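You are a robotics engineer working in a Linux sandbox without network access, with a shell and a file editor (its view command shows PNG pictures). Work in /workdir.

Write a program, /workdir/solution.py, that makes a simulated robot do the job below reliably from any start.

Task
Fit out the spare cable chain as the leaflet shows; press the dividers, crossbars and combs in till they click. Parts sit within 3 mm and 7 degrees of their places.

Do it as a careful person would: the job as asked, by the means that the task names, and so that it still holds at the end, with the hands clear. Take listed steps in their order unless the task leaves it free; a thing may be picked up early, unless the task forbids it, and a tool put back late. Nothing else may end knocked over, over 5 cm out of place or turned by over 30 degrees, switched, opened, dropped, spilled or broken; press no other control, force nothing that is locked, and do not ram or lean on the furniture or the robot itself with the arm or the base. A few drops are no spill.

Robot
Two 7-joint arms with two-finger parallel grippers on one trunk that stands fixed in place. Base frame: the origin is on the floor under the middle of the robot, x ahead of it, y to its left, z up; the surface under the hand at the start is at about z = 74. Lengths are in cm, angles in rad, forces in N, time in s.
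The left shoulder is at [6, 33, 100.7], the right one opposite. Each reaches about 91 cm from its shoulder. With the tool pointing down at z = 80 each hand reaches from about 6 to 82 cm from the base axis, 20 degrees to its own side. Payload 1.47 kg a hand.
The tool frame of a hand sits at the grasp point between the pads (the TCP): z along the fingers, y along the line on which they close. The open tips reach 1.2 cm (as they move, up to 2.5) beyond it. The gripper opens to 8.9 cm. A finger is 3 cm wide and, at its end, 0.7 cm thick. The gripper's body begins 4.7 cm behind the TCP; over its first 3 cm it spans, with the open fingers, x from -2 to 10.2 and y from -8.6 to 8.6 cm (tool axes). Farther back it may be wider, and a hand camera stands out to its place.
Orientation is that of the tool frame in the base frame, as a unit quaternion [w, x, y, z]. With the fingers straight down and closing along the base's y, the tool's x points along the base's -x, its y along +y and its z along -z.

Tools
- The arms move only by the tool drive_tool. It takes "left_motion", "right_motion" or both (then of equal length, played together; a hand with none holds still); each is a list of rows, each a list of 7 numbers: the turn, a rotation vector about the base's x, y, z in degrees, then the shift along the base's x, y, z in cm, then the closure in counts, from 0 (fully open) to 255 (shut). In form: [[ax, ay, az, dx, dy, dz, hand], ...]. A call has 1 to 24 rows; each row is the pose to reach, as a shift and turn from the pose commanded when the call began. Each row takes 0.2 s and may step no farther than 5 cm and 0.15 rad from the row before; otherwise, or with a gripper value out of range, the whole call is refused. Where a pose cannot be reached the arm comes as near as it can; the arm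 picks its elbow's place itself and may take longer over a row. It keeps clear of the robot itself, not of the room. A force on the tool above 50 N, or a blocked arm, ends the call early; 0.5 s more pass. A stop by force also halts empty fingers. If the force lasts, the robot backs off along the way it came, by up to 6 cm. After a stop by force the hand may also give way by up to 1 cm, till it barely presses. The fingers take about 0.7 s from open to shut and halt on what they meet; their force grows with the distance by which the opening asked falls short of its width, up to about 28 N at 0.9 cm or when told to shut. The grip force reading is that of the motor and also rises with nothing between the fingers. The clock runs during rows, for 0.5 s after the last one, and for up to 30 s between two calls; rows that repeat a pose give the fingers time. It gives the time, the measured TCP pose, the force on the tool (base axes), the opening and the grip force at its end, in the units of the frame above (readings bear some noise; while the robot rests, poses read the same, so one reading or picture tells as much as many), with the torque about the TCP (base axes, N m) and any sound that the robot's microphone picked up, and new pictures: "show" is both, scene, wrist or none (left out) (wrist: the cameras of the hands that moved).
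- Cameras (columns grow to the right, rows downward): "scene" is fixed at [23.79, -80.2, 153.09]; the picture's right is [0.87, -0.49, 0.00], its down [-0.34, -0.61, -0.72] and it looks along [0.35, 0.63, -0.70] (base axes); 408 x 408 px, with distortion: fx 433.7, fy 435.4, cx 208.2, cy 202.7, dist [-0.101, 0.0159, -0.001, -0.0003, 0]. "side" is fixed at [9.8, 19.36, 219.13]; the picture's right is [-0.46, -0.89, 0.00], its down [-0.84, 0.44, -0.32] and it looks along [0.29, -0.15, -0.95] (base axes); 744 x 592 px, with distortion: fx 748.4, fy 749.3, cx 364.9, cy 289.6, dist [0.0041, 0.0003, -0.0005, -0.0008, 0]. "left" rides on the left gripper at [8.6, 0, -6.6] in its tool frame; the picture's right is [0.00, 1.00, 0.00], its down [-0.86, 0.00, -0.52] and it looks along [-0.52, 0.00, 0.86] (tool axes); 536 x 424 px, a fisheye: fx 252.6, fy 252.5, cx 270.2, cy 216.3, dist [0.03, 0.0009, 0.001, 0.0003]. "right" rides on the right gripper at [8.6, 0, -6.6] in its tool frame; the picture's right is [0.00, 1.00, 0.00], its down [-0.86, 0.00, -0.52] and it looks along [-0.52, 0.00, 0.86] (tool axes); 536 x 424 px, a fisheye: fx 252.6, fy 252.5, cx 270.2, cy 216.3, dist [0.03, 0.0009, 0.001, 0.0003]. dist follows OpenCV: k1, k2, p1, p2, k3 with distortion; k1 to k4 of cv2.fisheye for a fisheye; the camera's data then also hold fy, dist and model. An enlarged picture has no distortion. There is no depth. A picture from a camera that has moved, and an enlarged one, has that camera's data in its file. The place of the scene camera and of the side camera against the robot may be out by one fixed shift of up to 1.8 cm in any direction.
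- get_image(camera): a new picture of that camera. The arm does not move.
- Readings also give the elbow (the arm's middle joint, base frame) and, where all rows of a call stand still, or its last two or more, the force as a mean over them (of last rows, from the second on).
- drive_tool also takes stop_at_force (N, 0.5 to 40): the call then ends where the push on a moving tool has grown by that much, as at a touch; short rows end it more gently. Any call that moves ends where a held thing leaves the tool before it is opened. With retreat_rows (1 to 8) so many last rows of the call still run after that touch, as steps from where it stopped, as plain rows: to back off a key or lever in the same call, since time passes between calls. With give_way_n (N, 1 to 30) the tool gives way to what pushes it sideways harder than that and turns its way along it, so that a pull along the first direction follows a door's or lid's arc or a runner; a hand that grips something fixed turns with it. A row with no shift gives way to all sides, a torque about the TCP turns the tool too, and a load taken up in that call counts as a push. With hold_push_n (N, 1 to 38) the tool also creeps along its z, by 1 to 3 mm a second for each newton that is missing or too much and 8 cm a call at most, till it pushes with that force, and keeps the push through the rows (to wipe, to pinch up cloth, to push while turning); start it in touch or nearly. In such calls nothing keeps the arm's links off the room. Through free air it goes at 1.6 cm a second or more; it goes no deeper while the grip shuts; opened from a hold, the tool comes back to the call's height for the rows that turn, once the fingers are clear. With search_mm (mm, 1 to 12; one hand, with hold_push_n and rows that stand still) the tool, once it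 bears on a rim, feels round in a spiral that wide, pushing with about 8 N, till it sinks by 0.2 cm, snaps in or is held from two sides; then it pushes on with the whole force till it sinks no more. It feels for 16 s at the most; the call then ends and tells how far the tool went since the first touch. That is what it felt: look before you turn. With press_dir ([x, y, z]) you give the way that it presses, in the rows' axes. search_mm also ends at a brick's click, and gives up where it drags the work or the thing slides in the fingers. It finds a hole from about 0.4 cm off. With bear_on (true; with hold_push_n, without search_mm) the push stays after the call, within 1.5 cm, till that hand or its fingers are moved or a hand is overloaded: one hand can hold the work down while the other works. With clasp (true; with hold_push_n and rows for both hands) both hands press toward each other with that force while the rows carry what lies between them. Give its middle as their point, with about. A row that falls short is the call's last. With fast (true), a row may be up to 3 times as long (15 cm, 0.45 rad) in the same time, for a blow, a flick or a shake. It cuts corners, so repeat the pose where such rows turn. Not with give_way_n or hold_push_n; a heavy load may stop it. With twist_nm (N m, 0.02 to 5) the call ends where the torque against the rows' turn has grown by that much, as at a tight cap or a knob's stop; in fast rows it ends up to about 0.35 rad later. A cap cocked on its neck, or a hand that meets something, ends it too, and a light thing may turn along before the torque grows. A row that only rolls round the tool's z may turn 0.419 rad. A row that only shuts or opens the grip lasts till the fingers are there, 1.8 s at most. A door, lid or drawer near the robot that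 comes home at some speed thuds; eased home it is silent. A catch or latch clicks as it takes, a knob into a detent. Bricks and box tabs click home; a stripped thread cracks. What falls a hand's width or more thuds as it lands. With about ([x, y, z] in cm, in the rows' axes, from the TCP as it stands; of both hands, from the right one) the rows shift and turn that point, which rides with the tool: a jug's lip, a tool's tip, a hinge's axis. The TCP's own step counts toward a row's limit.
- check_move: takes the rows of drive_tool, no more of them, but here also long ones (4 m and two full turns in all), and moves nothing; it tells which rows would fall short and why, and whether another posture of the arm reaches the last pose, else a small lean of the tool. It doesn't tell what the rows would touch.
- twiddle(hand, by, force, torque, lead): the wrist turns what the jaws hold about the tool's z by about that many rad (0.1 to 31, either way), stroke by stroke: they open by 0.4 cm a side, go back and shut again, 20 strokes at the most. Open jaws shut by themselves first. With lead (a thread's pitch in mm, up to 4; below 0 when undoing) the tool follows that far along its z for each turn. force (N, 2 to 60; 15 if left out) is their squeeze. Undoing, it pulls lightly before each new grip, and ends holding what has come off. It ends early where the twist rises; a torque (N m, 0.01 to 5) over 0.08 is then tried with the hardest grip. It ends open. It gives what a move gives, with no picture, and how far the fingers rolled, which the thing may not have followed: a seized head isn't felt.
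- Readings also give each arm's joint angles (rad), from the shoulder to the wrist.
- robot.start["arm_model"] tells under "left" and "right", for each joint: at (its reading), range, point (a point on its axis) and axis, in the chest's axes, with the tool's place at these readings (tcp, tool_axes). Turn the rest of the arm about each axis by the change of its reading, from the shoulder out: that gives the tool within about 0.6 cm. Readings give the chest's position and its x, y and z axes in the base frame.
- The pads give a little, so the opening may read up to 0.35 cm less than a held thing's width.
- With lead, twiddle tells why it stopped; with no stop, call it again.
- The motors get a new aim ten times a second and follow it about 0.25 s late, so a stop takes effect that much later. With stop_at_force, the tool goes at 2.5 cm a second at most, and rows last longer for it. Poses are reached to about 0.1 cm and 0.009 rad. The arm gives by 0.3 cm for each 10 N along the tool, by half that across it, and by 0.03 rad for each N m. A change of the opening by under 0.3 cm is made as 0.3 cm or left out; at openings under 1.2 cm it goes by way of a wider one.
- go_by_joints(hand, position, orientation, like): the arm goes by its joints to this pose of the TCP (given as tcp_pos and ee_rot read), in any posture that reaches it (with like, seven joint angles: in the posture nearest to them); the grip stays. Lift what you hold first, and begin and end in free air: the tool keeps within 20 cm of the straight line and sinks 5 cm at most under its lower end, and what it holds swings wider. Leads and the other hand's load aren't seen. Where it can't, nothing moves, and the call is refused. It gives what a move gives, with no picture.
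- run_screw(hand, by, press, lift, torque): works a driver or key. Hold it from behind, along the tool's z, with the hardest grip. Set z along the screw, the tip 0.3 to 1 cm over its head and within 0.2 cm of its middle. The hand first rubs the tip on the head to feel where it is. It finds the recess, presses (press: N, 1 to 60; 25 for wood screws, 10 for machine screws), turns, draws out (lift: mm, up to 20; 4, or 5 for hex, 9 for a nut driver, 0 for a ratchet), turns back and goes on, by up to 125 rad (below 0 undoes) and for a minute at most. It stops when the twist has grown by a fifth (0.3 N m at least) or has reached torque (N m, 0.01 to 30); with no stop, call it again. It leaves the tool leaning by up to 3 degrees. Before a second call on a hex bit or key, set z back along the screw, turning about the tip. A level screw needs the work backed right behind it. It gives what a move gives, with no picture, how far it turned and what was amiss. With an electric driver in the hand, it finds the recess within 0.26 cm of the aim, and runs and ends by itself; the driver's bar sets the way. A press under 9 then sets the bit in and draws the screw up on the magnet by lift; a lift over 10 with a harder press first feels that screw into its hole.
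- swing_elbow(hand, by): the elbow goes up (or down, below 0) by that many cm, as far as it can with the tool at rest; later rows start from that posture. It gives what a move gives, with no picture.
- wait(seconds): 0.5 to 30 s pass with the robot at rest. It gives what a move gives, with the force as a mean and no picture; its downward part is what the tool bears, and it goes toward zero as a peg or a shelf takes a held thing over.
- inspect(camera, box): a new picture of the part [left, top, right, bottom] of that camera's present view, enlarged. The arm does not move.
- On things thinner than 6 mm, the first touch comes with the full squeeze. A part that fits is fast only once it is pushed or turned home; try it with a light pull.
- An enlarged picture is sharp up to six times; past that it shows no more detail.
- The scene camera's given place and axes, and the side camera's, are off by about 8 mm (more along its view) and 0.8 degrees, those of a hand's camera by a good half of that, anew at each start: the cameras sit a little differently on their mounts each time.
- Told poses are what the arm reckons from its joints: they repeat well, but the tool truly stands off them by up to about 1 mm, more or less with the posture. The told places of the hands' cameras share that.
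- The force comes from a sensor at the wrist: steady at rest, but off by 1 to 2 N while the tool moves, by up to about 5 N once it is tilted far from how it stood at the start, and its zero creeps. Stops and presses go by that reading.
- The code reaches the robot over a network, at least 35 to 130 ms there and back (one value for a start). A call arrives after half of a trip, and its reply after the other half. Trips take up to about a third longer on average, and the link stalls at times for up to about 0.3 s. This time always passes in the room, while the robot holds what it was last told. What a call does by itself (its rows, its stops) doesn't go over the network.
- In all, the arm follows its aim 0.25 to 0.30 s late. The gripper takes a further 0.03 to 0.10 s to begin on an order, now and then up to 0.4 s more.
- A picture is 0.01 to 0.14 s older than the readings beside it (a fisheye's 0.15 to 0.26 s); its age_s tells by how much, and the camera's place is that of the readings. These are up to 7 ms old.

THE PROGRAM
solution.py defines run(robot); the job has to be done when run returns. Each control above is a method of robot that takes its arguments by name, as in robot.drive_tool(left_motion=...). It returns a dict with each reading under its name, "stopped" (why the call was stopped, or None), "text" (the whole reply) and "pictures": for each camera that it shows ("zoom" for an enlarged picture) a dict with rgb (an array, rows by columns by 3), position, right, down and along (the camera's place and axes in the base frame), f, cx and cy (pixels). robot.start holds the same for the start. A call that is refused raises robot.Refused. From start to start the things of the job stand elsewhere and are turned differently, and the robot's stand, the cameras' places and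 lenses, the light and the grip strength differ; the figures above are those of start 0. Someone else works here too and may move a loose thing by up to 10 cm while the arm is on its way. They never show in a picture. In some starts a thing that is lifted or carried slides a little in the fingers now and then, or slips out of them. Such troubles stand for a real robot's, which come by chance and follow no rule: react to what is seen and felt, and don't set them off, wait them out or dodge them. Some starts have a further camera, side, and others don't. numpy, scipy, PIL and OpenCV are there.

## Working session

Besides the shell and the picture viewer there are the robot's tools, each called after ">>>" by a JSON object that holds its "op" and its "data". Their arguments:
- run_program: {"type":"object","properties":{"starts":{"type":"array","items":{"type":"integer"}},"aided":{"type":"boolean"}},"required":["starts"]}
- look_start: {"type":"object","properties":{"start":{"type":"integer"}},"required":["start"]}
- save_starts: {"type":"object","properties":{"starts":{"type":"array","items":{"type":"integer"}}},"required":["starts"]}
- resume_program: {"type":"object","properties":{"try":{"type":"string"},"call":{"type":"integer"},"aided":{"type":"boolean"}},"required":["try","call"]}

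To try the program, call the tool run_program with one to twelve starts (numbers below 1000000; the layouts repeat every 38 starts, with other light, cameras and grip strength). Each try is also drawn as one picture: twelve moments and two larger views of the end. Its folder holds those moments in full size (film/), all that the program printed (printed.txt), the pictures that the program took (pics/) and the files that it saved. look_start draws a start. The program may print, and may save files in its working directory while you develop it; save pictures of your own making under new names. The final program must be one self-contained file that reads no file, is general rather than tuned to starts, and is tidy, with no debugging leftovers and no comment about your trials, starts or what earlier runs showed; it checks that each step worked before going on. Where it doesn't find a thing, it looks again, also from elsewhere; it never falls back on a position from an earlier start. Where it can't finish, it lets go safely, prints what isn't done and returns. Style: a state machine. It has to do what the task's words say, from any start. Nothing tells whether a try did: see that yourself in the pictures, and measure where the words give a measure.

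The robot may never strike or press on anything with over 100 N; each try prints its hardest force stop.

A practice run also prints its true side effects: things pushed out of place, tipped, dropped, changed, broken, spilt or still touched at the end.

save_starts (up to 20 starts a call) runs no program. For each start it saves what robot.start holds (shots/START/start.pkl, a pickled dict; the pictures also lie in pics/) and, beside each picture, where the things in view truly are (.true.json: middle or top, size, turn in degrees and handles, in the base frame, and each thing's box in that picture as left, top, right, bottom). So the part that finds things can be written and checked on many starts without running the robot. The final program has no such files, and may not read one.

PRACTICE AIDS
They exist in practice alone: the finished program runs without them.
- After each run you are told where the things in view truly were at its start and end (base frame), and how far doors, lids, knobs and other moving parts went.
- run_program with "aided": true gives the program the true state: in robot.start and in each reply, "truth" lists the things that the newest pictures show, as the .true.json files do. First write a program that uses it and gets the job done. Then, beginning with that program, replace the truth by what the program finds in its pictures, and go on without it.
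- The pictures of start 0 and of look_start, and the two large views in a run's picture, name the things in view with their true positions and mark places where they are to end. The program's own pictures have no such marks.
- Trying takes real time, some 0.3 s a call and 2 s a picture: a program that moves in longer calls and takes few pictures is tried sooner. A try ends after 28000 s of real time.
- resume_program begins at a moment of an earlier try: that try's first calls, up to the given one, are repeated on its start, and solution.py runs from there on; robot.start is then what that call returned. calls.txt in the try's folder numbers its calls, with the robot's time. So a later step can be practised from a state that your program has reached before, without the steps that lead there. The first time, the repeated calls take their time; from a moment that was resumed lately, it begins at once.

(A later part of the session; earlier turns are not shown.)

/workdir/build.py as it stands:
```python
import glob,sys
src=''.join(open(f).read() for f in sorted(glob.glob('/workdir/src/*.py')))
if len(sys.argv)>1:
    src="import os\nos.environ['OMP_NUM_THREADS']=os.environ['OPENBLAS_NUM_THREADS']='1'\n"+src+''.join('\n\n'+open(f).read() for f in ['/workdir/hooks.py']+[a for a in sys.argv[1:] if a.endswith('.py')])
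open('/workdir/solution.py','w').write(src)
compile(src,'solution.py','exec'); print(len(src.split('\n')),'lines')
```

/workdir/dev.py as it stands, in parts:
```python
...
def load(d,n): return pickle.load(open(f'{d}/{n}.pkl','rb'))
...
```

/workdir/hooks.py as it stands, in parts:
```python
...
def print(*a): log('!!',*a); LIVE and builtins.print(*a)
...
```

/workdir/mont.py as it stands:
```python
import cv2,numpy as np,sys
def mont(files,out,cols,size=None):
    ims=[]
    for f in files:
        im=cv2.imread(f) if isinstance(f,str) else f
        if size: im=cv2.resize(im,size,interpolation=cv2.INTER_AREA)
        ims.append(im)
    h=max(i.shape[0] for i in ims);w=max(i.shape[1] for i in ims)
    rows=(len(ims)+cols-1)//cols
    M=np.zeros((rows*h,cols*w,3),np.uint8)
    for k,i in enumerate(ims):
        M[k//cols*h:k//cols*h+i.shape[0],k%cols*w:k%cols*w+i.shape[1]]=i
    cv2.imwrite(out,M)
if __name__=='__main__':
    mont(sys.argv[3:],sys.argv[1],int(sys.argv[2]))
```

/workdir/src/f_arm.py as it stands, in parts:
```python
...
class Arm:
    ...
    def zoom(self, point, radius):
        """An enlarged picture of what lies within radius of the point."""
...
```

View /workdir/v/a.png

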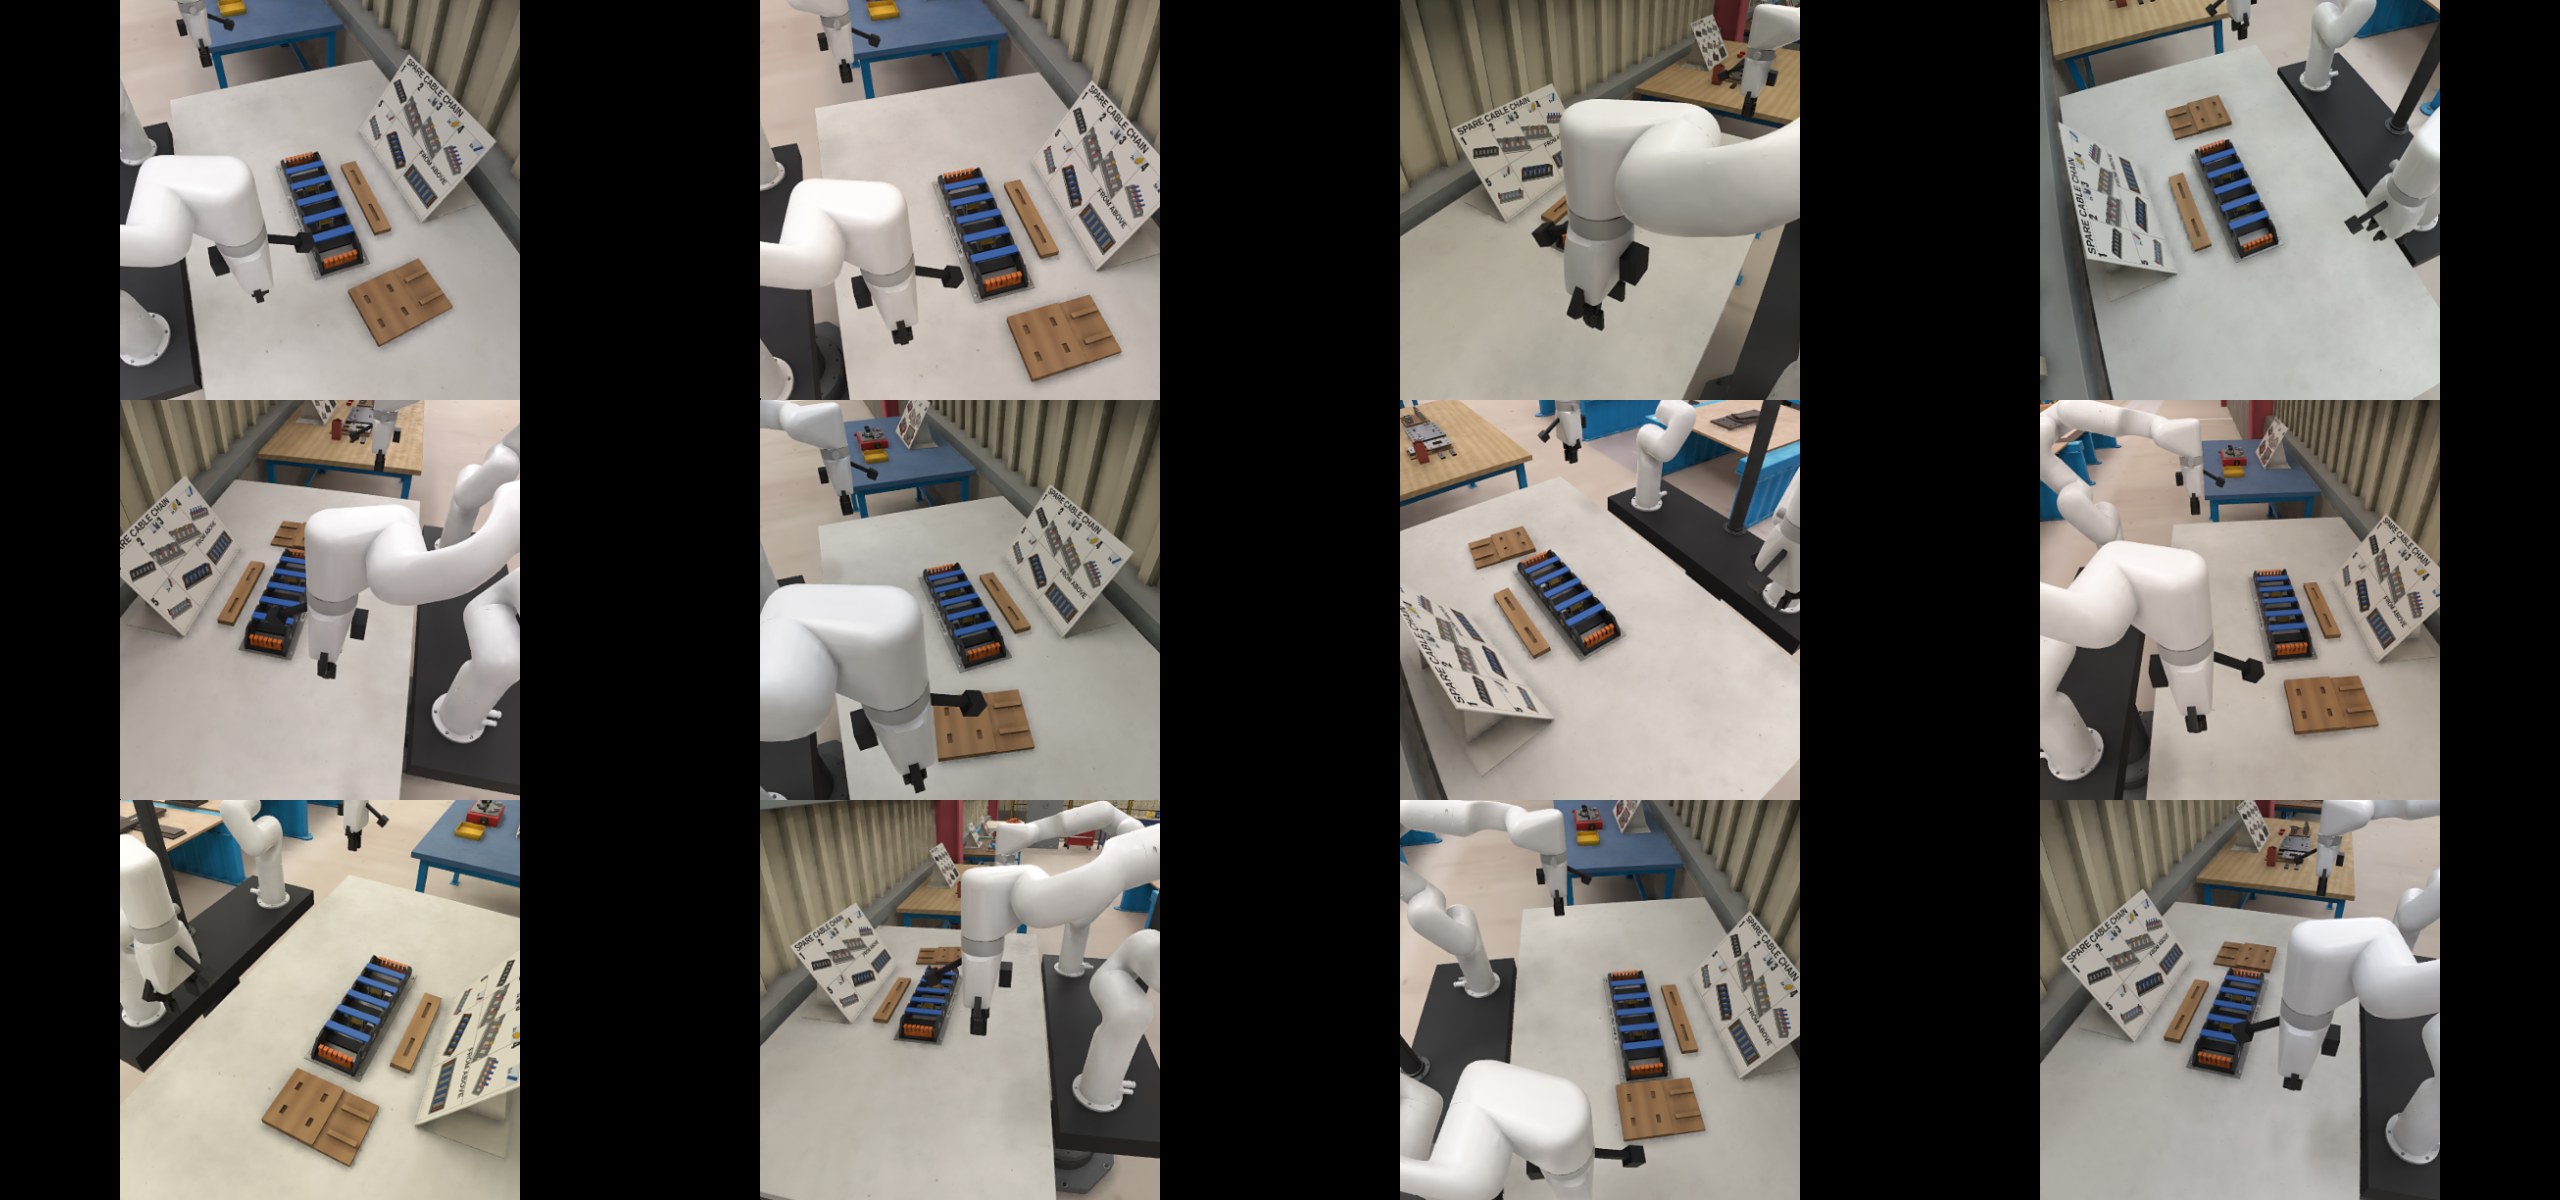

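```bash
cd /workdir && awk '{ $1="";$2="";$3=""; print}' runs/050_start1011/calls.txt | sort | uniq -c; ls runs/050_start1011/pics | tail -5; cat runs/050_start1011/pics/$(ls runs/050_start1011/pics | grep json | tail -1); cat src/f_arm.py
```

```text
    487    drive_tool
    135    go_by_joints
    199    inspect
    171    wait
985_zoom.png
991_zoom.json
991_zoom.png
994_zoom.json
994_zoom.png
{"position": [40.93, -2.69, 100.99], "right": [0.7109, -0.7033, 0.0029], "down": [-0.6724, -0.6785, 0.296], "along": [-0.2062, -0.2125, -0.9552], "f": 588.4, "cx": 409.8, "cy": 495.8, "age_s": 0.238}

# ---------------------------------------------------------------------------
# The arms
# ---------------------------------------------------------------------------
class Setback(Exception):
    """A step did not work out; the job has to take stock."""


class Refusal(Setback):
    """The robot would not do a move."""


class Kinematics:
    REST = np.array([0, 0, 0, 1.8, 0, 1.2, 0.0])
    EASE = np.array([0.3, 0.3, 1.0, 0.3, 0.6, 0.3, 0.2])      # how much each joint should stay near its rest
    SPAN = 64.4                                               # from shoulder to wrist, at the most
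    YIELD = 1.7 / np.array([1500, 1500, 1000, 1000, 1000, 800, 65])   # rad for each N m

    def __init__(self, model, chest):
        self.at = np.array(model["at"])
        self.low, self.high = np.array(model["range"]).T
        self.points = apply(chest, model["point"])
        self.axes = unit(model["axis"]) @ chest[:3, :3].T
        axes = np.array(model["tool_axes"])
        self.tool = chest @ frame(axes[2], axes[1], model["tcp"])
        self.skew = np.array([np.cross(np.eye(3), axis) for axis in self.axes])
        self.shoulder = self.points[1]
        self.neighbour = np.array([28, -38 * np.sign(self.shoulder[1])])    # (x, y) of the other arm at rest

    def forward(self, q):
        """Tool poses, and points on the joints' axes and these axes, for rows of joint angles."""
        q = (np.atleast_2d(q) - self.at)[..., None, None]
        steps = np.eye(3) + np.sin(q) * self.skew + (1 - np.cos(q)) * (self.skew @ self.skew)
        R, t = np.tile(np.eye(3), (len(q), 1, 1)), np.zeros((len(q), 3))
        points, axes = np.empty((2, len(q), 7, 3))
        for j in range(7):
            points[:, j], axes[:, j] = R @ self.points[j] + t, R @ self.axes[j]
            R = R @ steps[:, j]
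            t = points[:, j] - R @ self.points[j]
        return pose(R, t) @ self.tool, points, axes

    def solve(self, goals, q, steps, relax=0.0):
        """Joint angles for the goals, starting from q, and which of them get there."""
        for k in range(steps):
            T, points, axes = self.forward(q)
            turned = Rotation.from_matrix(goals[:, :3, :3] @ T[:, :3, :3].transpose(0, 2, 1)).as_rotvec()
            error = np.c_[(goals - T)[:, :3, 3] / 30, turned]
            Jt = np.concatenate([np.cross(axes, T[:, None, :3, 3] - points) / 30, axes], 2)
            J = Jt.transpose(0, 2, 1)
            drift = (relax * (k < steps - 8) * self.EASE * (self.REST - q))[..., None]
            step = (drift + Jt @ np.linalg.solve(J @ Jt + 1e-3 * np.eye(6), error[..., None] - J @ drift))[..., 0]
            step /= np.maximum(1, np.abs(step).max(1, keepdims=True) / 0.6)
            q = np.clip(q + step, self.low + 0.08, self.high - 0.08)
        return q, np.linalg.norm(error, axis=1) < 0.003

    def stretch(self, T):
        """How far from the shoulder the wrist has to be at least, with the tool at T."""
        line = T[..., :3, 3] - self.shoulder
        along = (line * T[..., :3, 2]).sum(-1)
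        return np.hypot(along - 24.7, np.linalg.norm(np.cross(line, T[..., :3, 2]), axis=-1) - 7.6)

    def postures(self, paths):
        """For each path of tool poses the easiest joint angles to begin it with, and their strain
        (infinite where the path cannot be followed)."""
        seeds = np.array([self.REST + [a, 0.3, 0, 0, 0, 0, b] for a in (-0.5, 0.5) for b in (-2.2, 0, 2.2)])
        paths = np.repeat(paths, len(seeds), 0)
        first, good = self.solve(paths[:, 0], np.tile(seeds, (len(paths) // len(seeds), 1)), 32, 0.3)
        q, strain = first, 0
        for k in range(paths.shape[1]):
            if k:
                before, (q, there) = q, self.solve(paths[:, k], q, 10)
                good &= there & (np.abs(q - before).max(1) < 1.2)
            good &= self.stretch(paths[:, k]) < self.SPAN
            cramped = np.maximum(0.35 - np.minimum(q - self.low, self.high - q), 0).sum(1)
            crossing = np.maximum(30 - np.linalg.norm(paths[:, k, :2, 3] - self.neighbour, axis=1), 0)
            bent = (((q - self.REST) * self.EASE) ** 2).sum(1)
            stretched = np.maximum(self.stretch(paths[:, k]) - self.SPAN + 4, 0)
            strain = np.maximum(strain, 0.3 * bent + 3 * cramped + 0.02 * crossing ** 2 + 0.1 * stretched ** 2)
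        strain = np.where(good, strain, np.inf).reshape(-1, len(seeds))
        return first.reshape(-1, len(seeds), 7)[np.arange(len(strain)), strain.argmin(1)], strain.min(1)

    def give(self, q, wrench):
        """The turn (rad) and shift (cm) by which the arm gives under a torque (N m) and force (N) on the tool."""
        T, points, axes = (value[0] for value in self.forward(q))
        lever = np.cross(axes, T[:3, 3] - points)
        bend = self.YIELD * (axes @ wrench[:3] + lever @ wrench[3:] / 100)
        return np.r_[bend @ axes, bend @ lever]


class Link:
    """The line to the robot, with its latest readings and the clicks and pops heard so far."""

    def __init__(self, robot):
        self.robot, self.readings = robot, dict(robot.start)
        self.clicks, self.pops, self.settled = 0, 0, True

    def call(self, tool, **arguments):
        try:
            reply = getattr(self.robot, tool)(**arguments)
        except self.robot.Refused as refusal:
            raise Refusal(f"{tool} was refused: {refusal}") from None
        self.readings.update(reply)
        self.settled = tool in ("wait", "inspect")
        heard = " ".join(line for line in reply["text"].splitlines() if line.startswith("heard"))
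        self.clicks += heard.count("snap") + heard.count("click")
        self.pops += heard.count("pop")
        return reply

    def settle(self):
        if not self.settled:
            self.call("wait", seconds=0.5)


class Arm:
    def __init__(self, link, hand):
        self.link, self.hand = link, hand
        self.side = 1 if hand == "left" else -1
        start = link.readings
        self.joints = Kinematics(start["arm_model"][hand],
                                 pose(np.transpose(start["chest axes"]), start["chest position"]))
        self.lens = {key: start["pictures"][hand][key] for key in ("f", "cx", "cy")}
        self.frame_size = np.array(start["pictures"][hand]["rgb"].shape[1::-1])
        self.home = shift(36, 40 * self.side, 100) @ HALF_TURN @ DOWN
        self.aim, self.closure = self.T, 0
        self.zero = np.zeros(6)             # what the wrist's sensor last read in free air
        self.mount, self.trust = MOUNT, 0.4     # the camera's pose on the tool, and how well that fitted
        self.white = None                   # the table's colour in that camera
        self.load = self.pinch = None       # the part in the hand, and how it is held
        self.hold = self.expected = None    # its pose in the tool's frame: as last seen, and as it was gripped

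    def reading(self, name):
        return np.array(self.link.readings[f"{self.hand}_{name}"], float)

    @property
    def T(self):
        return pose(Rotation.from_quat(np.roll(self.reading("ee_rot"), -1)).as_matrix(), self.reading("tcp_pos"))

    @property
    def q(self):
        return self.reading("joint angles")

    @property
    def opening(self):
        return float(self.reading("width"))

    @property
    def wrench(self):
        return np.r_[self.reading("moment"), self.reading("force")] - self.zero

    def rows(self, poses):
        turns = Rotation.from_matrix(poses[:, :3, :3] @ self.aim[:3, :3].T).as_rotvec(degrees=True)
        return np.c_[turns, poses[:, :3, 3] - self.aim[:3, 3], [self.closure] * len(poses)].tolist()

    def move(self, goal, step=3.5, **options):
        """Go straight to the goal, at step cm a row. Tells why the move was stopped, if it was."""
        start = self.aim
        length, degrees = gap(start, goal)
        count = int(max(length / step, degrees / 7.5)) + 1
        poses = blend(start, goal, np.arange(1, count + 1) / count)
        for k in range(0, count, 24):
            reply = self.link.call("drive_tool", **{f"{self.hand}_motion": self.rows(poses[k:k + 24])}, **options)
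            self.aim = poses[k:k + 24][-1]
            if "left the tool" in (reply["stopped"] or ""):
                raise Setback(f"the {self.hand} hand has lost what it held")
            if reply["stopped"]:
                line, gone = (goal - start)[:3, 3], (self.T - start)[:3, 3]
                self.aim = blend(start, goal, gone @ line / (line @ line)) if length > 0.1 else self.T
                return reply["stopped"]
        return None

    def glide(self, goal, step=3.5):
        """Go straight to the goal through free air."""
        for _ in range(2):
            length, degrees = gap(self.aim, self.T)
            if length > 0.09 or degrees > 0.7:
                self.aim = self.T
            stopped = self.move(goal, step)
            length, degrees = gap(goal, self.T)
            if stopped:
                raise Setback(f"the {self.hand} arm was stopped: {stopped}")
            self.zero = self.zero + self.wrench
            if length < 0.12 and degrees < 1:
                return
        if length > 0.4 or degrees > 2.5:
            raise Setback(f"the {self.hand} arm fell {length:.1f} cm and {degrees:.0f} degrees short")

    def touch_down(self, goal, spare):
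        """Go gently towards the goal, and back by spare if the fingers meet something. Tells whether they did."""
        met = self.move(goal, 0.1, stop_at_force=3)
        if met and spare > 0.03:
            self.aim = self.T
            self.move(self.aim @ shift(0, 0, -spare))
        return bool(met)

    def swing(self, goal, q):
        """Go to the goal by the joints."""
        turned = Rotation.from_matrix(goal[:3, :3]).as_quat()
        reply = self.link.call("go_by_joints", hand=self.hand, position=goal[:3, 3].tolist(),
                               orientation=np.roll(turned, 1).tolist(), like=q.tolist())
        self.aim = goal if gap(goal, self.T)[0] < 0.15 else self.T
        if reply["stopped"]:
            raise Setback(f"the {self.hand} arm was stopped: {reply['stopped']}")

    def give_way(self, wrench):
        """Move the aim so that this much of the load comes off the tool. Tells why that was stopped, if it was."""
        give = 0.85 * self.joints.give(self.q, wrench)
        return self.move(pose(twist(give)[:3, :3] @ self.aim[:3, :3], self.aim[:3, 3] + give[3:]))

    def bear(self, force):
        """Make the tool, which rests on something, bear on it straight down with that force."""
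        return self.give_way(np.r_[0, 0, 0, self.wrench[3:] - force * Z])

    def relax(self):
        """Give way till the tool is free of load, so that it stays where it is when the jaws open."""
        for _ in range(5):
            if np.linalg.norm(self.wrench * [10, 10, 15, 1, 1, 0.5]) < 3:
                break
            self.give_way(self.wrench)
        self.aim = self.T

    def drag(self, goal):
        """Take the finger tips, lightly pressed on what they touch, to a goal at their level."""
        for _ in range(2):
            rest = pose(goal[:3, :3] @ self.T[:3, :3].T @ self.aim[:3, :3], (self.aim + (goal - self.T))[:3, 3])
            rest[2, 3] = self.aim[2, 3]
            if self.move(rest, 0.2, hold_push_n=4, press_dir=[0, 0, -1], stop_at_force=10):
                break
        self.relax()

    def jaws(self, opening):
        self.closure = int(np.clip(round((OPEN - opening) / PER_COUNT), 0, 255)) if opening > 0 else 255
        self.link.call("drive_tool", **{f"{self.hand}_motion": self.rows(np.array([self.aim] * 2))})

    def holds(self, pinch):
        return abs(self.opening - pinch.width) < min(0.35, 0.6 * pinch.width)

    def grip(self, thing, pinch, hold):
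        """Shut the jaws on a part, which should then sit at hold in the tool's frame."""
        wide = self.opening
        self.jaws(0)
        if not self.holds(pinch):
            missed = self.opening
            self.jaws(wide)
            raise Setback(f"the jaws shut to {missed:.1f} cm on the {thing.kind.name}, not to {pinch.width:.1f}")
        self.load, self.pinch, self.hold, self.expected = thing, pinch, hold, hold

    def release(self, by):
        self.jaws(self.opening + by)
        self.load = self.pinch = self.hold = None

    def measure(self):
        """Find from a picture how the part sits between the pads."""
        shape, pinch = self.load.shape, self.pinch
        if not self.holds(pinch):
            raise Setback(f"the {self.load.kind.name} has slipped")
        view = self.zoom((self.T @ self.hold)[:3, 3], shape.radius + 1.0)
        view = View(view.rgb, view.f, view.centre, self.mount, gripper(np.eye(4), pinch.width - 0.1), self.white)
        fit = pinch.see(view, self.expected, self.load.kind.colour)
        if fit.count < 30:      # the fingers hide it, and the opening tells that it is there
            return
        if fit.score < 0.4:
            raise Setback(f"the {self.load.kind.name} is not seen in the hand")
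        self.hold = face_up(shape, fit.T, [view])
        if apart(shape, self.hold, self.expected) > 0.3:
            self.expected = self.hold

    def picture(self, box_):
        self.link.settle()
        picture = self.link.call("inspect", camera=self.hand, box=[int(edge) for edge in box_])["pictures"]["zoom"]
        blockers = gripper(self.T, self.opening) + ([(self.load.shape, self.T @ self.hold)] if self.load else [])
        return View(picture["rgb"], picture["f"], (picture["cx"], picture["cy"]), self.T @ self.mount, blockers,
                    self.white)

    def zoom(self, point, radius):
        """An enlarged picture of what lies within radius of the point."""
        local = apply(inverse(self.T @ self.mount), point)
        off_axis = np.radians(angle(local, Z))
        off_centre = self.lens["f"] * off_axis * (1 + 0.03 * off_axis ** 2)
        middle = [self.lens["cx"], self.lens["cy"]] + unit(local[:2]) * off_centre
        half = np.clip(self.lens["f"] * np.arctan(radius / np.linalg.norm(local)), 40, 190)
        middle = np.clip(middle, half + 1, self.frame_size - half - 1)
        return self.picture([*(middle - half), *(middle + half)])

    def calibrate(self):
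        """Find the camera's mount from how the fingers look to it."""
        views, openings = [], []
        for opening, boxes in ((2.6, [(200, 240, 340, 380)]), (5.7, [(180, 215, 360, 395)]),
                               (OPEN, [(120, 250, 250, 380), (290, 250, 420, 380)])):
            self.jaws(opening)
            for box_ in boxes:
                view = self.picture(box_)
                views.append(View(view.rgb, view.f, view.centre, MOUNT))
                openings.append(self.opening)
        fit = calibrate(views, openings)
        if fit.score > self.trust:
            self.mount, self.trust = inverse(fit.T) @ MOUNT, fit.score
```

```bash
cd /workdir && python build.py dev
```

```text
2678 lines
```

>>> {"op": "run_program", "data": {"starts": [1011,1009]}}

```text
start 1011: the program ran to its end; ended at 1172 s after 871 calls; force stops 0; side effects: none; picture: runs/051_start1011/film.png
truly, at the start (base frame, cm): chain shelf middle [66.8, -24.2, 76.1], turned -90.0 degrees; chain shelf middle [66.8, -30.8, 76.1], turned -90.0 degrees; chain divider middle [41.1, -0.6, 74.4], turned 16.0 degrees; chain divider middle [71.8, -41.6, 74.4], turned 99.0 degrees; chain divider middle [56.2, 0.7, 75.4], turned 82.0 degrees; chain divider middle [76.0, -7.4, 74.4], turned -65.0 degrees; chain crossbar middle [35.1, 22.4, 74.7], turned 74.0 degrees; chain crossbar middle [65.9, 33.1, 74.7], turned -108.0 degrees; chain crossbar middle [54.1, 45.6, 74.7], turned -49.0 degrees; chain crossbar middle [65.2, 19.8, 74.7], turned -4.0 degrees; chain crossbar middle [39.2, 40.6, 74.7], turned 12.0 degrees; tie comb middle [72.7, -14.3, 74.6], turned 62.0 degrees; tie comb middle [67.6, 20.7, 75.6], turned -4.0 degrees; comb holder middle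 [71.0, 5.0, 74.8], turned -90.0 degrees
truly, at the end (base frame, cm): chain shelf middle [56.5, -1.2, 77.4], turned 90.0 degrees; chain shelf middle [56.5, 11.2, 77.4], turned 90.0 degrees; chain divider middle [54.7, 11.2, 76.8], turned -90.0 degrees; chain divider middle [54.7, -1.2, 76.8], turned -90.0 degrees; chain divider middle [58.3, 11.2, 76.8], turned -90.0 degrees; chain divider middle [58.3, -1.2, 76.8], turned 90.0 degrees; chain crossbar middle [56.5, 5.0, 79.1], turned 90.0 degrees; chain crossbar middle [56.5, 17.4, 79.1], turned -90.0 degrees; chain crossbar middle [56.5, -1.2, 79.1], turned -90.0 degrees; chain crossbar middle [56.5, 11.2, 79.1], turned -90.0 degrees; chain crossbar middle [56.5, -7.4, 79.1], turned -90.0 degrees; tie comb middle [56.5, -13.7, 76.5], turned 90.0 degrees; tie comb middle [56.5, 23.7, 76.5], turned -90.0 degrees; divider holder middle [60.0, -27.5, 74.9], turned -90.0 degrees

start 1009: the program ran to its end; ended at 1208 s after 885 calls; force stops 0; side effects: none; picture: runs/051_start1009/film.png
truly, at the start (base frame, cm): chain shelf middle [81.0, -38.2, 76.1], turned -107.0 degrees; chain shelf middle [79.1, -44.5, 76.1], turned -107.0 degrees; chain divider middle [53.5, -22.6, 74.7], turned 9.0 degrees; chain divider middle [56.5, -28.6, 74.4], turned -26.0 degrees; chain divider middle [51.9, -2.2, 74.4], turned 172.0 degrees; chain divider middle [48.7, -11.6, 74.4], turned 98.0 degrees; chain crossbar middle [58.4, 21.4, 74.7], turned 76.0 degrees; chain crossbar middle [41.4, 12.5, 74.7], turned 103.0 degrees; chain crossbar middle [46.1, 24.5, 74.7], turned 6.0 degrees; chain crossbar middle [67.7, 36.0, 74.7], turned 32.0 degrees; chain crossbar middle [75.1, 17.5, 74.7],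 turned -24.0 degrees; tie comb middle [81.3, 27.9, 74.6], turned -65.0 degrees; tie comb middle [63.2, -17.8, 75.8], turned 3.0 degrees
truly, at the end (base frame, cm): chain shelf middle [61.4, -11.2, 77.4], turned 90.0 degrees; chain shelf middle [61.5, 1.2, 77.4], turned -90.0 degrees; chain divider middle [59.7, -11.2, 76.8], turned 90.0 degrees; chain divider middle [63.3, -11.2, 76.8], turned -90.0 degrees; chain divider middle [59.7, 1.2, 76.8], turned 90.0 degrees; chain divider middle [63.3, 1.2, 76.8], turned -90.0 degrees; chain crossbar middle [61.5, 1.2, 79.1], turned 90.0 degrees; chain crossbar middle [61.5, -17.4, 79.1], turned 90.0 degrees; chain crossbar middle [61.5, -5.0, 79.1], turned 90.0 degrees; chain crossbar middle [61.5, 7.4, 79.1], turned 90.0 degrees; chain crossbar middle [61.5, -11.2, 79.1], turned -90.0 degrees; tie comb middle [61.5, -23.7, 76.5], turned 90.0 degrees; tie comb middle [61.5, 13.7, 76.5], turned 89.0 degrees; divider holder middle [73.6, -39.3, 74.9], turned -107.0 degrees
lay: the right hand has lost what it held
```

```bash
cd /workdir && python - <<'E'
import json,glob,os,numpy as np
calls=[l.split() for l in open('runs/050_start1011/calls.txt')]
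prev=None
for f in sorted(glob.glob('runs/050_start1011/pics/*zoom.json'),key=lambda f:int(os.path.basename(f).split('_')[0])):
    n=int(os.path.basename(f).split('_')[0]); j=json.load(open(f))
    p=np.array(j['position']); a=np.array(j['along'])
    if n>130: print(n,p.round(0),a.round(1),int(j['f']),end=' | ')
E
```

```text
140 [ 59.   4. 102.] [-0.2  0.2 -1. ] 795 | 143 [ 53.  -2. 102.] [-0.2  0.2 -1. ] 797 | 150 [61.  8. 94.] [-0.4 -0.4 -0.8] 979 | 164 [ 60.   4. 102.] [-0.2  0.2 -1. ] 795 | 167 [ 54.  -2. 102.] [-0.2  0.2 -1. ] 793 | 174 [49. -2. 93.] [ 0.5 -0.  -0.8] 921 | 188 [ 59.   9. 103.] [-0.2  0.2 -1. ] 796 | 191 [ 52.   2. 103.] [-0.2  0.2 -1. ] 793 | 196 [ 58.   6. 101.] [-0.2  0.2 -1. ] 794 | 199 [ 52.  -1. 101.] [-0.2  0.2 -1. ] 793 | 205 [63.  2. 94.] [-0.5 -0.  -0.9] 1028 | 215 [63.  2. 96.] [-0.5 -0.  -0.9] 870 | 226 [ 39.   8. 101.] [ 0.   0.3 -1. ] 796 | 229 [ 30.   8. 101.] [ 0.   0.3 -1. ] 792 | 237 [28. 18. 92.] [ 0.3 -0.5 -0.9] 1057 | 245 [28. 18. 96.] [ 0.3 -0.5 -0.9] 883 | 248 [ 36. -14.  92.] [-0.2  1.   0. ] 883 | 253 [49. 11. 99.] [-0.6 -0.6 -0.4] 1039 | 263 [46.  7. 99.] [-0.7 -0.6 -0.4] 844 | 269 [58.  3. 93.] [ 0.   0.5 -0.9] 501 | 270 [58.  3. 93.] [ 0.   0.5 -0.9] 835 | 273 [58.  2. 89.] [ 0.   0.5 -0.9] 376 | 285 [58.  3. 93.] [-0.   0.5 -0.9] 1185 | 293 [ 72. -37. 101.] [-0.3  0.  -1. ] 796 | 296 [ 72. -46. 101.] [-0.3 -0.  -1. ] 803 | 301 [ 78. -41.  92.] [-0.5 -0.1 -0.9] 918 | 310 [ 78. -41.  96.] [-0.5 -0.1 -0.9] 737 | 314 [49. -3. 90.] [-0.9  0.3  0.2] 737 | 319 [50. 10. 99.] [-0.6 -0.6 -0.4] 1048 | 329 [46.  7. 99.] [-0.6 -0.6 -0.4] 844 | 334 [55.  3. 94.] [-0.   0.5 -0.9] 506 | 335 [55.  3. 94.] [-0.   0.5 -0.9] 839 | 338 [55.  3. 89.] [-0.   0.5 -0.9] 381 | 352 [55.  3. 93.] [-0.   0.5 -0.9] 1187 | 359 [ 38.   3. 101.] [-0.2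 -0.2 -1. ] 794 | 362 [ 44.  -3. 101.] [-0.2 -0.2 -1. ] 795 | 369 [43. -6. 92.] [-0.1  0.5 -0.9] 920 | 376 [43. -7. 96.] [-0.1  0.5 -0.9] 756 | 379 [53.  3. 97.] [-0.8 -0.3 -0.5] 756 | 385 [ 56. -10.  89.] [-0.8  0.6  0.2] 1037 | 394 [53. -7. 88.] [-0.7  0.6  0.2] 832 | 400 [58.  7. 93.] [-0.  -0.5 -0.9] 503 | 401 [58.  7. 93.] [-0.  -0.5 -0.9] 832 | 404 [58.  7. 89.] [ 0.  -0.5 -0.9] 376 | 417 [58.  7. 93.] [ 0.  -0.5 -0.9] 1171 | 423 [ 73.  -4. 101.] [-0.2 -0.2 -1. ] 798 | 426 [ 79. -10. 101.] [-0.2 -0.2 -1. ] 798 | 431 [76. -5. 95.] [ 0.  -0.1 -1. ] 1044 | 440 [81. -4. 99.] [ 0.  -0.1 -1. ] 821 | 444 [ 43. -12.  87.] [-0.5  0.8  0. ] 825 | 449 [ 45.   7. 106.] [-0.4 -0.4 -0.8] 1055 | 458 [ 41.   4. 104.] [-0.4 -0.4 -0.8] 861 | 463 [55. -5. 97.] [-0.  0. -1.] 536 | 464 [55. -5. 97.] [-0.  0. -1.] 861 | 471 [55.  6. 98.] [ 0.  -0.8 -0.6] 873 | 483 [ 37.   4. 102.] [-0.2 -0.2 -1. ] 794 | 486 [ 43.  -3. 102.] [-0.2 -0.2 -1. ] 795 | 491 [ 39.   2. 102.] [-0.2 -0.2 -1. ] 796 | 494 [ 45.  -4. 102.] [-0.2 -0.2 -1. ] 795 | 500 [47. -4. 92.] [-0.4  0.3 -0.9] 885 | 508 [48. -4. 96.] [-0.5  0.3 -0.9] 700 | 511 [ 47.   1. 102.] [-0.3 -0.2 -0.9] 701 | 516 [ 45. -16.  96.] [-0.1  1.  -0.2] 1038 | 526 [ 44. -12.  92.] [-0.1  1.  -0.2] 832 | 530 [55.  8. 93.] [-0.  -0.5 -0.9] 502 | 531 [55.  8. 93.] [-0.  -0.5 -0.9] 829 | 534 [55.  8. 89.] [ 0.  -0.5 -0.9] 373 | 548 [55.  8. 93.] [-0.  -0.5 -0.9] 1172 | 553 [ 67. -19. 102.] [-0.3 -0.  -1. ] 780 | 556 [ 67. -28. 102.] [-0.3 -0.  -1. ] 781 | 561 [ 75. -24.  93.] [-0.5 -0.  -0.9] 937 | 570 [ 75. -24.  96.] [-0.5 -0.  -0.8] 728 | 574 [40. -8. 84.] [0.2 0.9 0.5] 739 | 579 [52. 12. 88.] [-0.5 -0.9  0.2] 922 | 588 [52.  8. 88.] [-0.5 -0.9  0.2] 706 | 593 [56.  3. 94.] [ 0.   0.5 -0.9] 498 | 594 [56.  3. 94.] [ 0.   0.5 -0.9] 715 | 597 [56.  3.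 89.] [ 0.   0.5 -0.9] 366 | 605 [56.  3. 92.] [ 0.   0.5 -0.9] 1059 | 611 [ 67. -26. 102.] [-0.3 -0.  -1. ] 784 | 614 [ 67. -35. 103.] [-0.3 -0.  -1. ] 789 | 620 [ 75. -31.  93.] [-0.5  0.  -0.9] 928 | 627 [ 75. -31.  96.] [-0.5 -0.  -0.9] 744 | 631 [52. -8. 88.] [-0.5  0.9  0.2] 735 | 637 [40. 12. 84.] [ 0.2 -0.9  0.5] 930 | 646 [40.  7. 84.] [ 0.2 -0.8  0.5] 706 | 651 [ 56. -10.  94.] [-0.   0.5 -0.9] 502 | 652 [ 56. -10.  94.] [-0.   0.5 -0.9] 706 | 655 [ 56. -10.  89.] [-0.   0.5 -0.9] 370 | 663 [ 57. -10.  93.] [-0.   0.5 -0.9] 1086 | 668 [ 38.  19. 101.] [ 0.2  0.2 -1. ] 527 | 672 [ 32.  25. 101.] [ 0.2  0.2 -1. ] 524 | 677 [43. 20. 92.] [-0.5  0.1 -0.9] 563 | 684 [43. 20. 96.] [-0.5  0.1 -0.9] 367 | 688 [65. -7. 95.] [-0.5  0.  -0.9] 495 | 689 [65. -7. 95.] [-0.5  0.  -0.9] 366 | 692 [65. -7. 91.] [-0.5  0.  -0.9] 369 | 704 [65. -7. 95.] [-0.5  0.  -0.9] 606 | 708 [ 54.  50. 101.] [-0.3  0.  -1. ] 523 | 712 [ 54.  41. 101.] [-0.3  0.  -1. ] 518 | 717 [60. 51. 92.] [-0.4 -0.3 -0.9] 570 | 724 [61. 51. 96.] [-0.4 -0.3 -0.9] 365 | 729 [65.  5. 95.] [-0.5 -0.  -0.9] 502 | 730 [65.  5. 95.] [-0.5 -0.  -0.9] 365 | 733 [65.  5. 91.] [-0.5  0.  -0.9] 366 | 747 [65.  5. 95.] [-0.5  0.  -0.9] 598 | 751 [ 34.  41. 101.] [-0.  -0.3 -1. ] 525 | 755 [ 43.  41. 101.] [-0.  -0.3 -1. ] 519 | 760 [37. 49. 92.] [ 0.1 -0.5 -0.9] 567 | 767 [37. 49. 96.] [ 0.1 -0.5 -0.9] 365 | 771 [65. 17. 95.] [-0.5  0.  -0.9] 498 | 772 [65. 17. 95.] [-0.5  0.  -0.9] 365 | 775 [65. 17. 91.] [-0.5  0.  -0.9] 366 | 789 [65. 17. 95.] [-0.5  0.  -0.9] 610 | 794 [ 66.  38. 101.] [-0.3  0.  -1. ] 523 | 797 [ 66.  29. 101.] [-0.3  0.  -1. ] 523 | 803 [74. 30. 93.] [-0.5  0.2 -0.9] 578 | 810 [74. 30. 96.] [-0.5  0.2 -0.9] 382 | 814 [65. -1. 96.] [-0.5  0.  -0.9] 505 | 815 [65. -1. 96.] [-0.5  0.  -0.9] 382 |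 818 [65. -1. 91.] [-0.5  0.  -0.9] 379 | 831 [65. -1. 95.] [-0.5  0.  -0.9] 613 | 835 [ 65.  25. 101.] [-0.3  0.  -1. ] 523 | 838 [ 65.  16. 102.] [-0.3  0.  -1. ] 522 | 842 [ 67.  25. 102.] [-0.3  0.  -1. ] 594 | 845 [ 67.  16. 102.] [-0.3  0.  -1. ] 592 | 850 [75. 22. 94.] [-0.3  0.  -0.9] 695 | 858 [75. 25. 98.] [-0.3  0.  -0.9] 482 | 870 [ 65.  25. 101.] [-0.3  0.  -1. ] 521 | 873 [ 65.  16. 101.] [-0.3  0.  -1. ] 519 | 878 [66. 36. 92.] [-0.  -0.5 -0.9] 664 | 885 [ 66.  28. 100.] [-0.  -0.5 -0.9] 542 | 888 [ 49.   3. 106.] [-0.3 -0.1 -0.9] 545 | 894 [ 46. -15.  98.] [-0.1  0.9 -0.3] 521 | 903 [ 45. -12.  94.] [-0.1  0.9 -0.3] 357 | 907 [46. 11. 93.] [ 0.7 -0.  -0.7] 424 | 908 [46. 11. 93.] [ 0.7 -0.  -0.7] 357 | 911 [46. 11. 89.] [ 0.7  0.  -0.7] 345 | 923 [46. 11. 93.] [ 0.7  0.  -0.7] 549 | 927 [ 73.  -9. 101.] [-0.3 -0.  -1. ] 590 | 930 [ 73. -18. 101.] [-0.3 -0.  -1. ] 592 | 936 [ 77. -17.  92.] [-0.5  0.2 -0.9] 570 | 945 [ 77. -17.  96.] [-0.5  0.3 -0.8] 389 | 949 [47. -6. 99.] [-0.3  0.6 -0.8] 387 | 954 [57. 10. 90.] [-0.8 -0.6  0.2] 668 | 963 [54.  7. 88.] [-0.8 -0.6  0.1] 498 | 968 [65. 24. 94.] [-0.5  0.  -0.9] 520 | 969 [65. 24. 94.] [-0.5  0.  -0.9] 504 | 972 [65. 24. 89.] [-0.5  0.  -0.9] 394 | 985 [65. 24. 93.] [-0.5  0.  -0.9] 759 | 991 [ 35.   4. 101.] [-0.2 -0.2 -1. ] 589 | 994 [ 41.  -3. 101.] [-0.2 -0.2 -1. ] 588 | 1001 [43.  0. 92.] [-0.5  0.  -0.9] 561 | 1008 [43. -0. 96.] [-0.5  0.  -0.9] 394 | 1011 [52.  6. 91.] [-0.8 -0.6  0.1] 394 | 1016 [ 48. -10. 105.] [-0.3  0.6 -0.8] 660 | 1025 [ 45.  -6. 103.] [-0.3  0.6 -0.8] 493 | 1030 [ 65. -14.  93.] [-0.5 -0.  -0.9] 514 | 1031 [ 65. -14.  93.] [-0.5 -0.  -0.9] 493 | 1034 [ 65. -14.  89.] [-0.5 -0.  -0.9] 392 | 1047 [ 65. -14.  93.] [-0.5  0.  -0.9] 748 | 
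```

```bash
cd /workdir && python - <<'E'
from mont import mont
d='runs/050_start1011/pics/%d_zoom.png'
mont([d%n for n in (440,444,449,458,463,464,471,483)],'v/a.png',4,(480,480))
E
```

```text
(no output)
```

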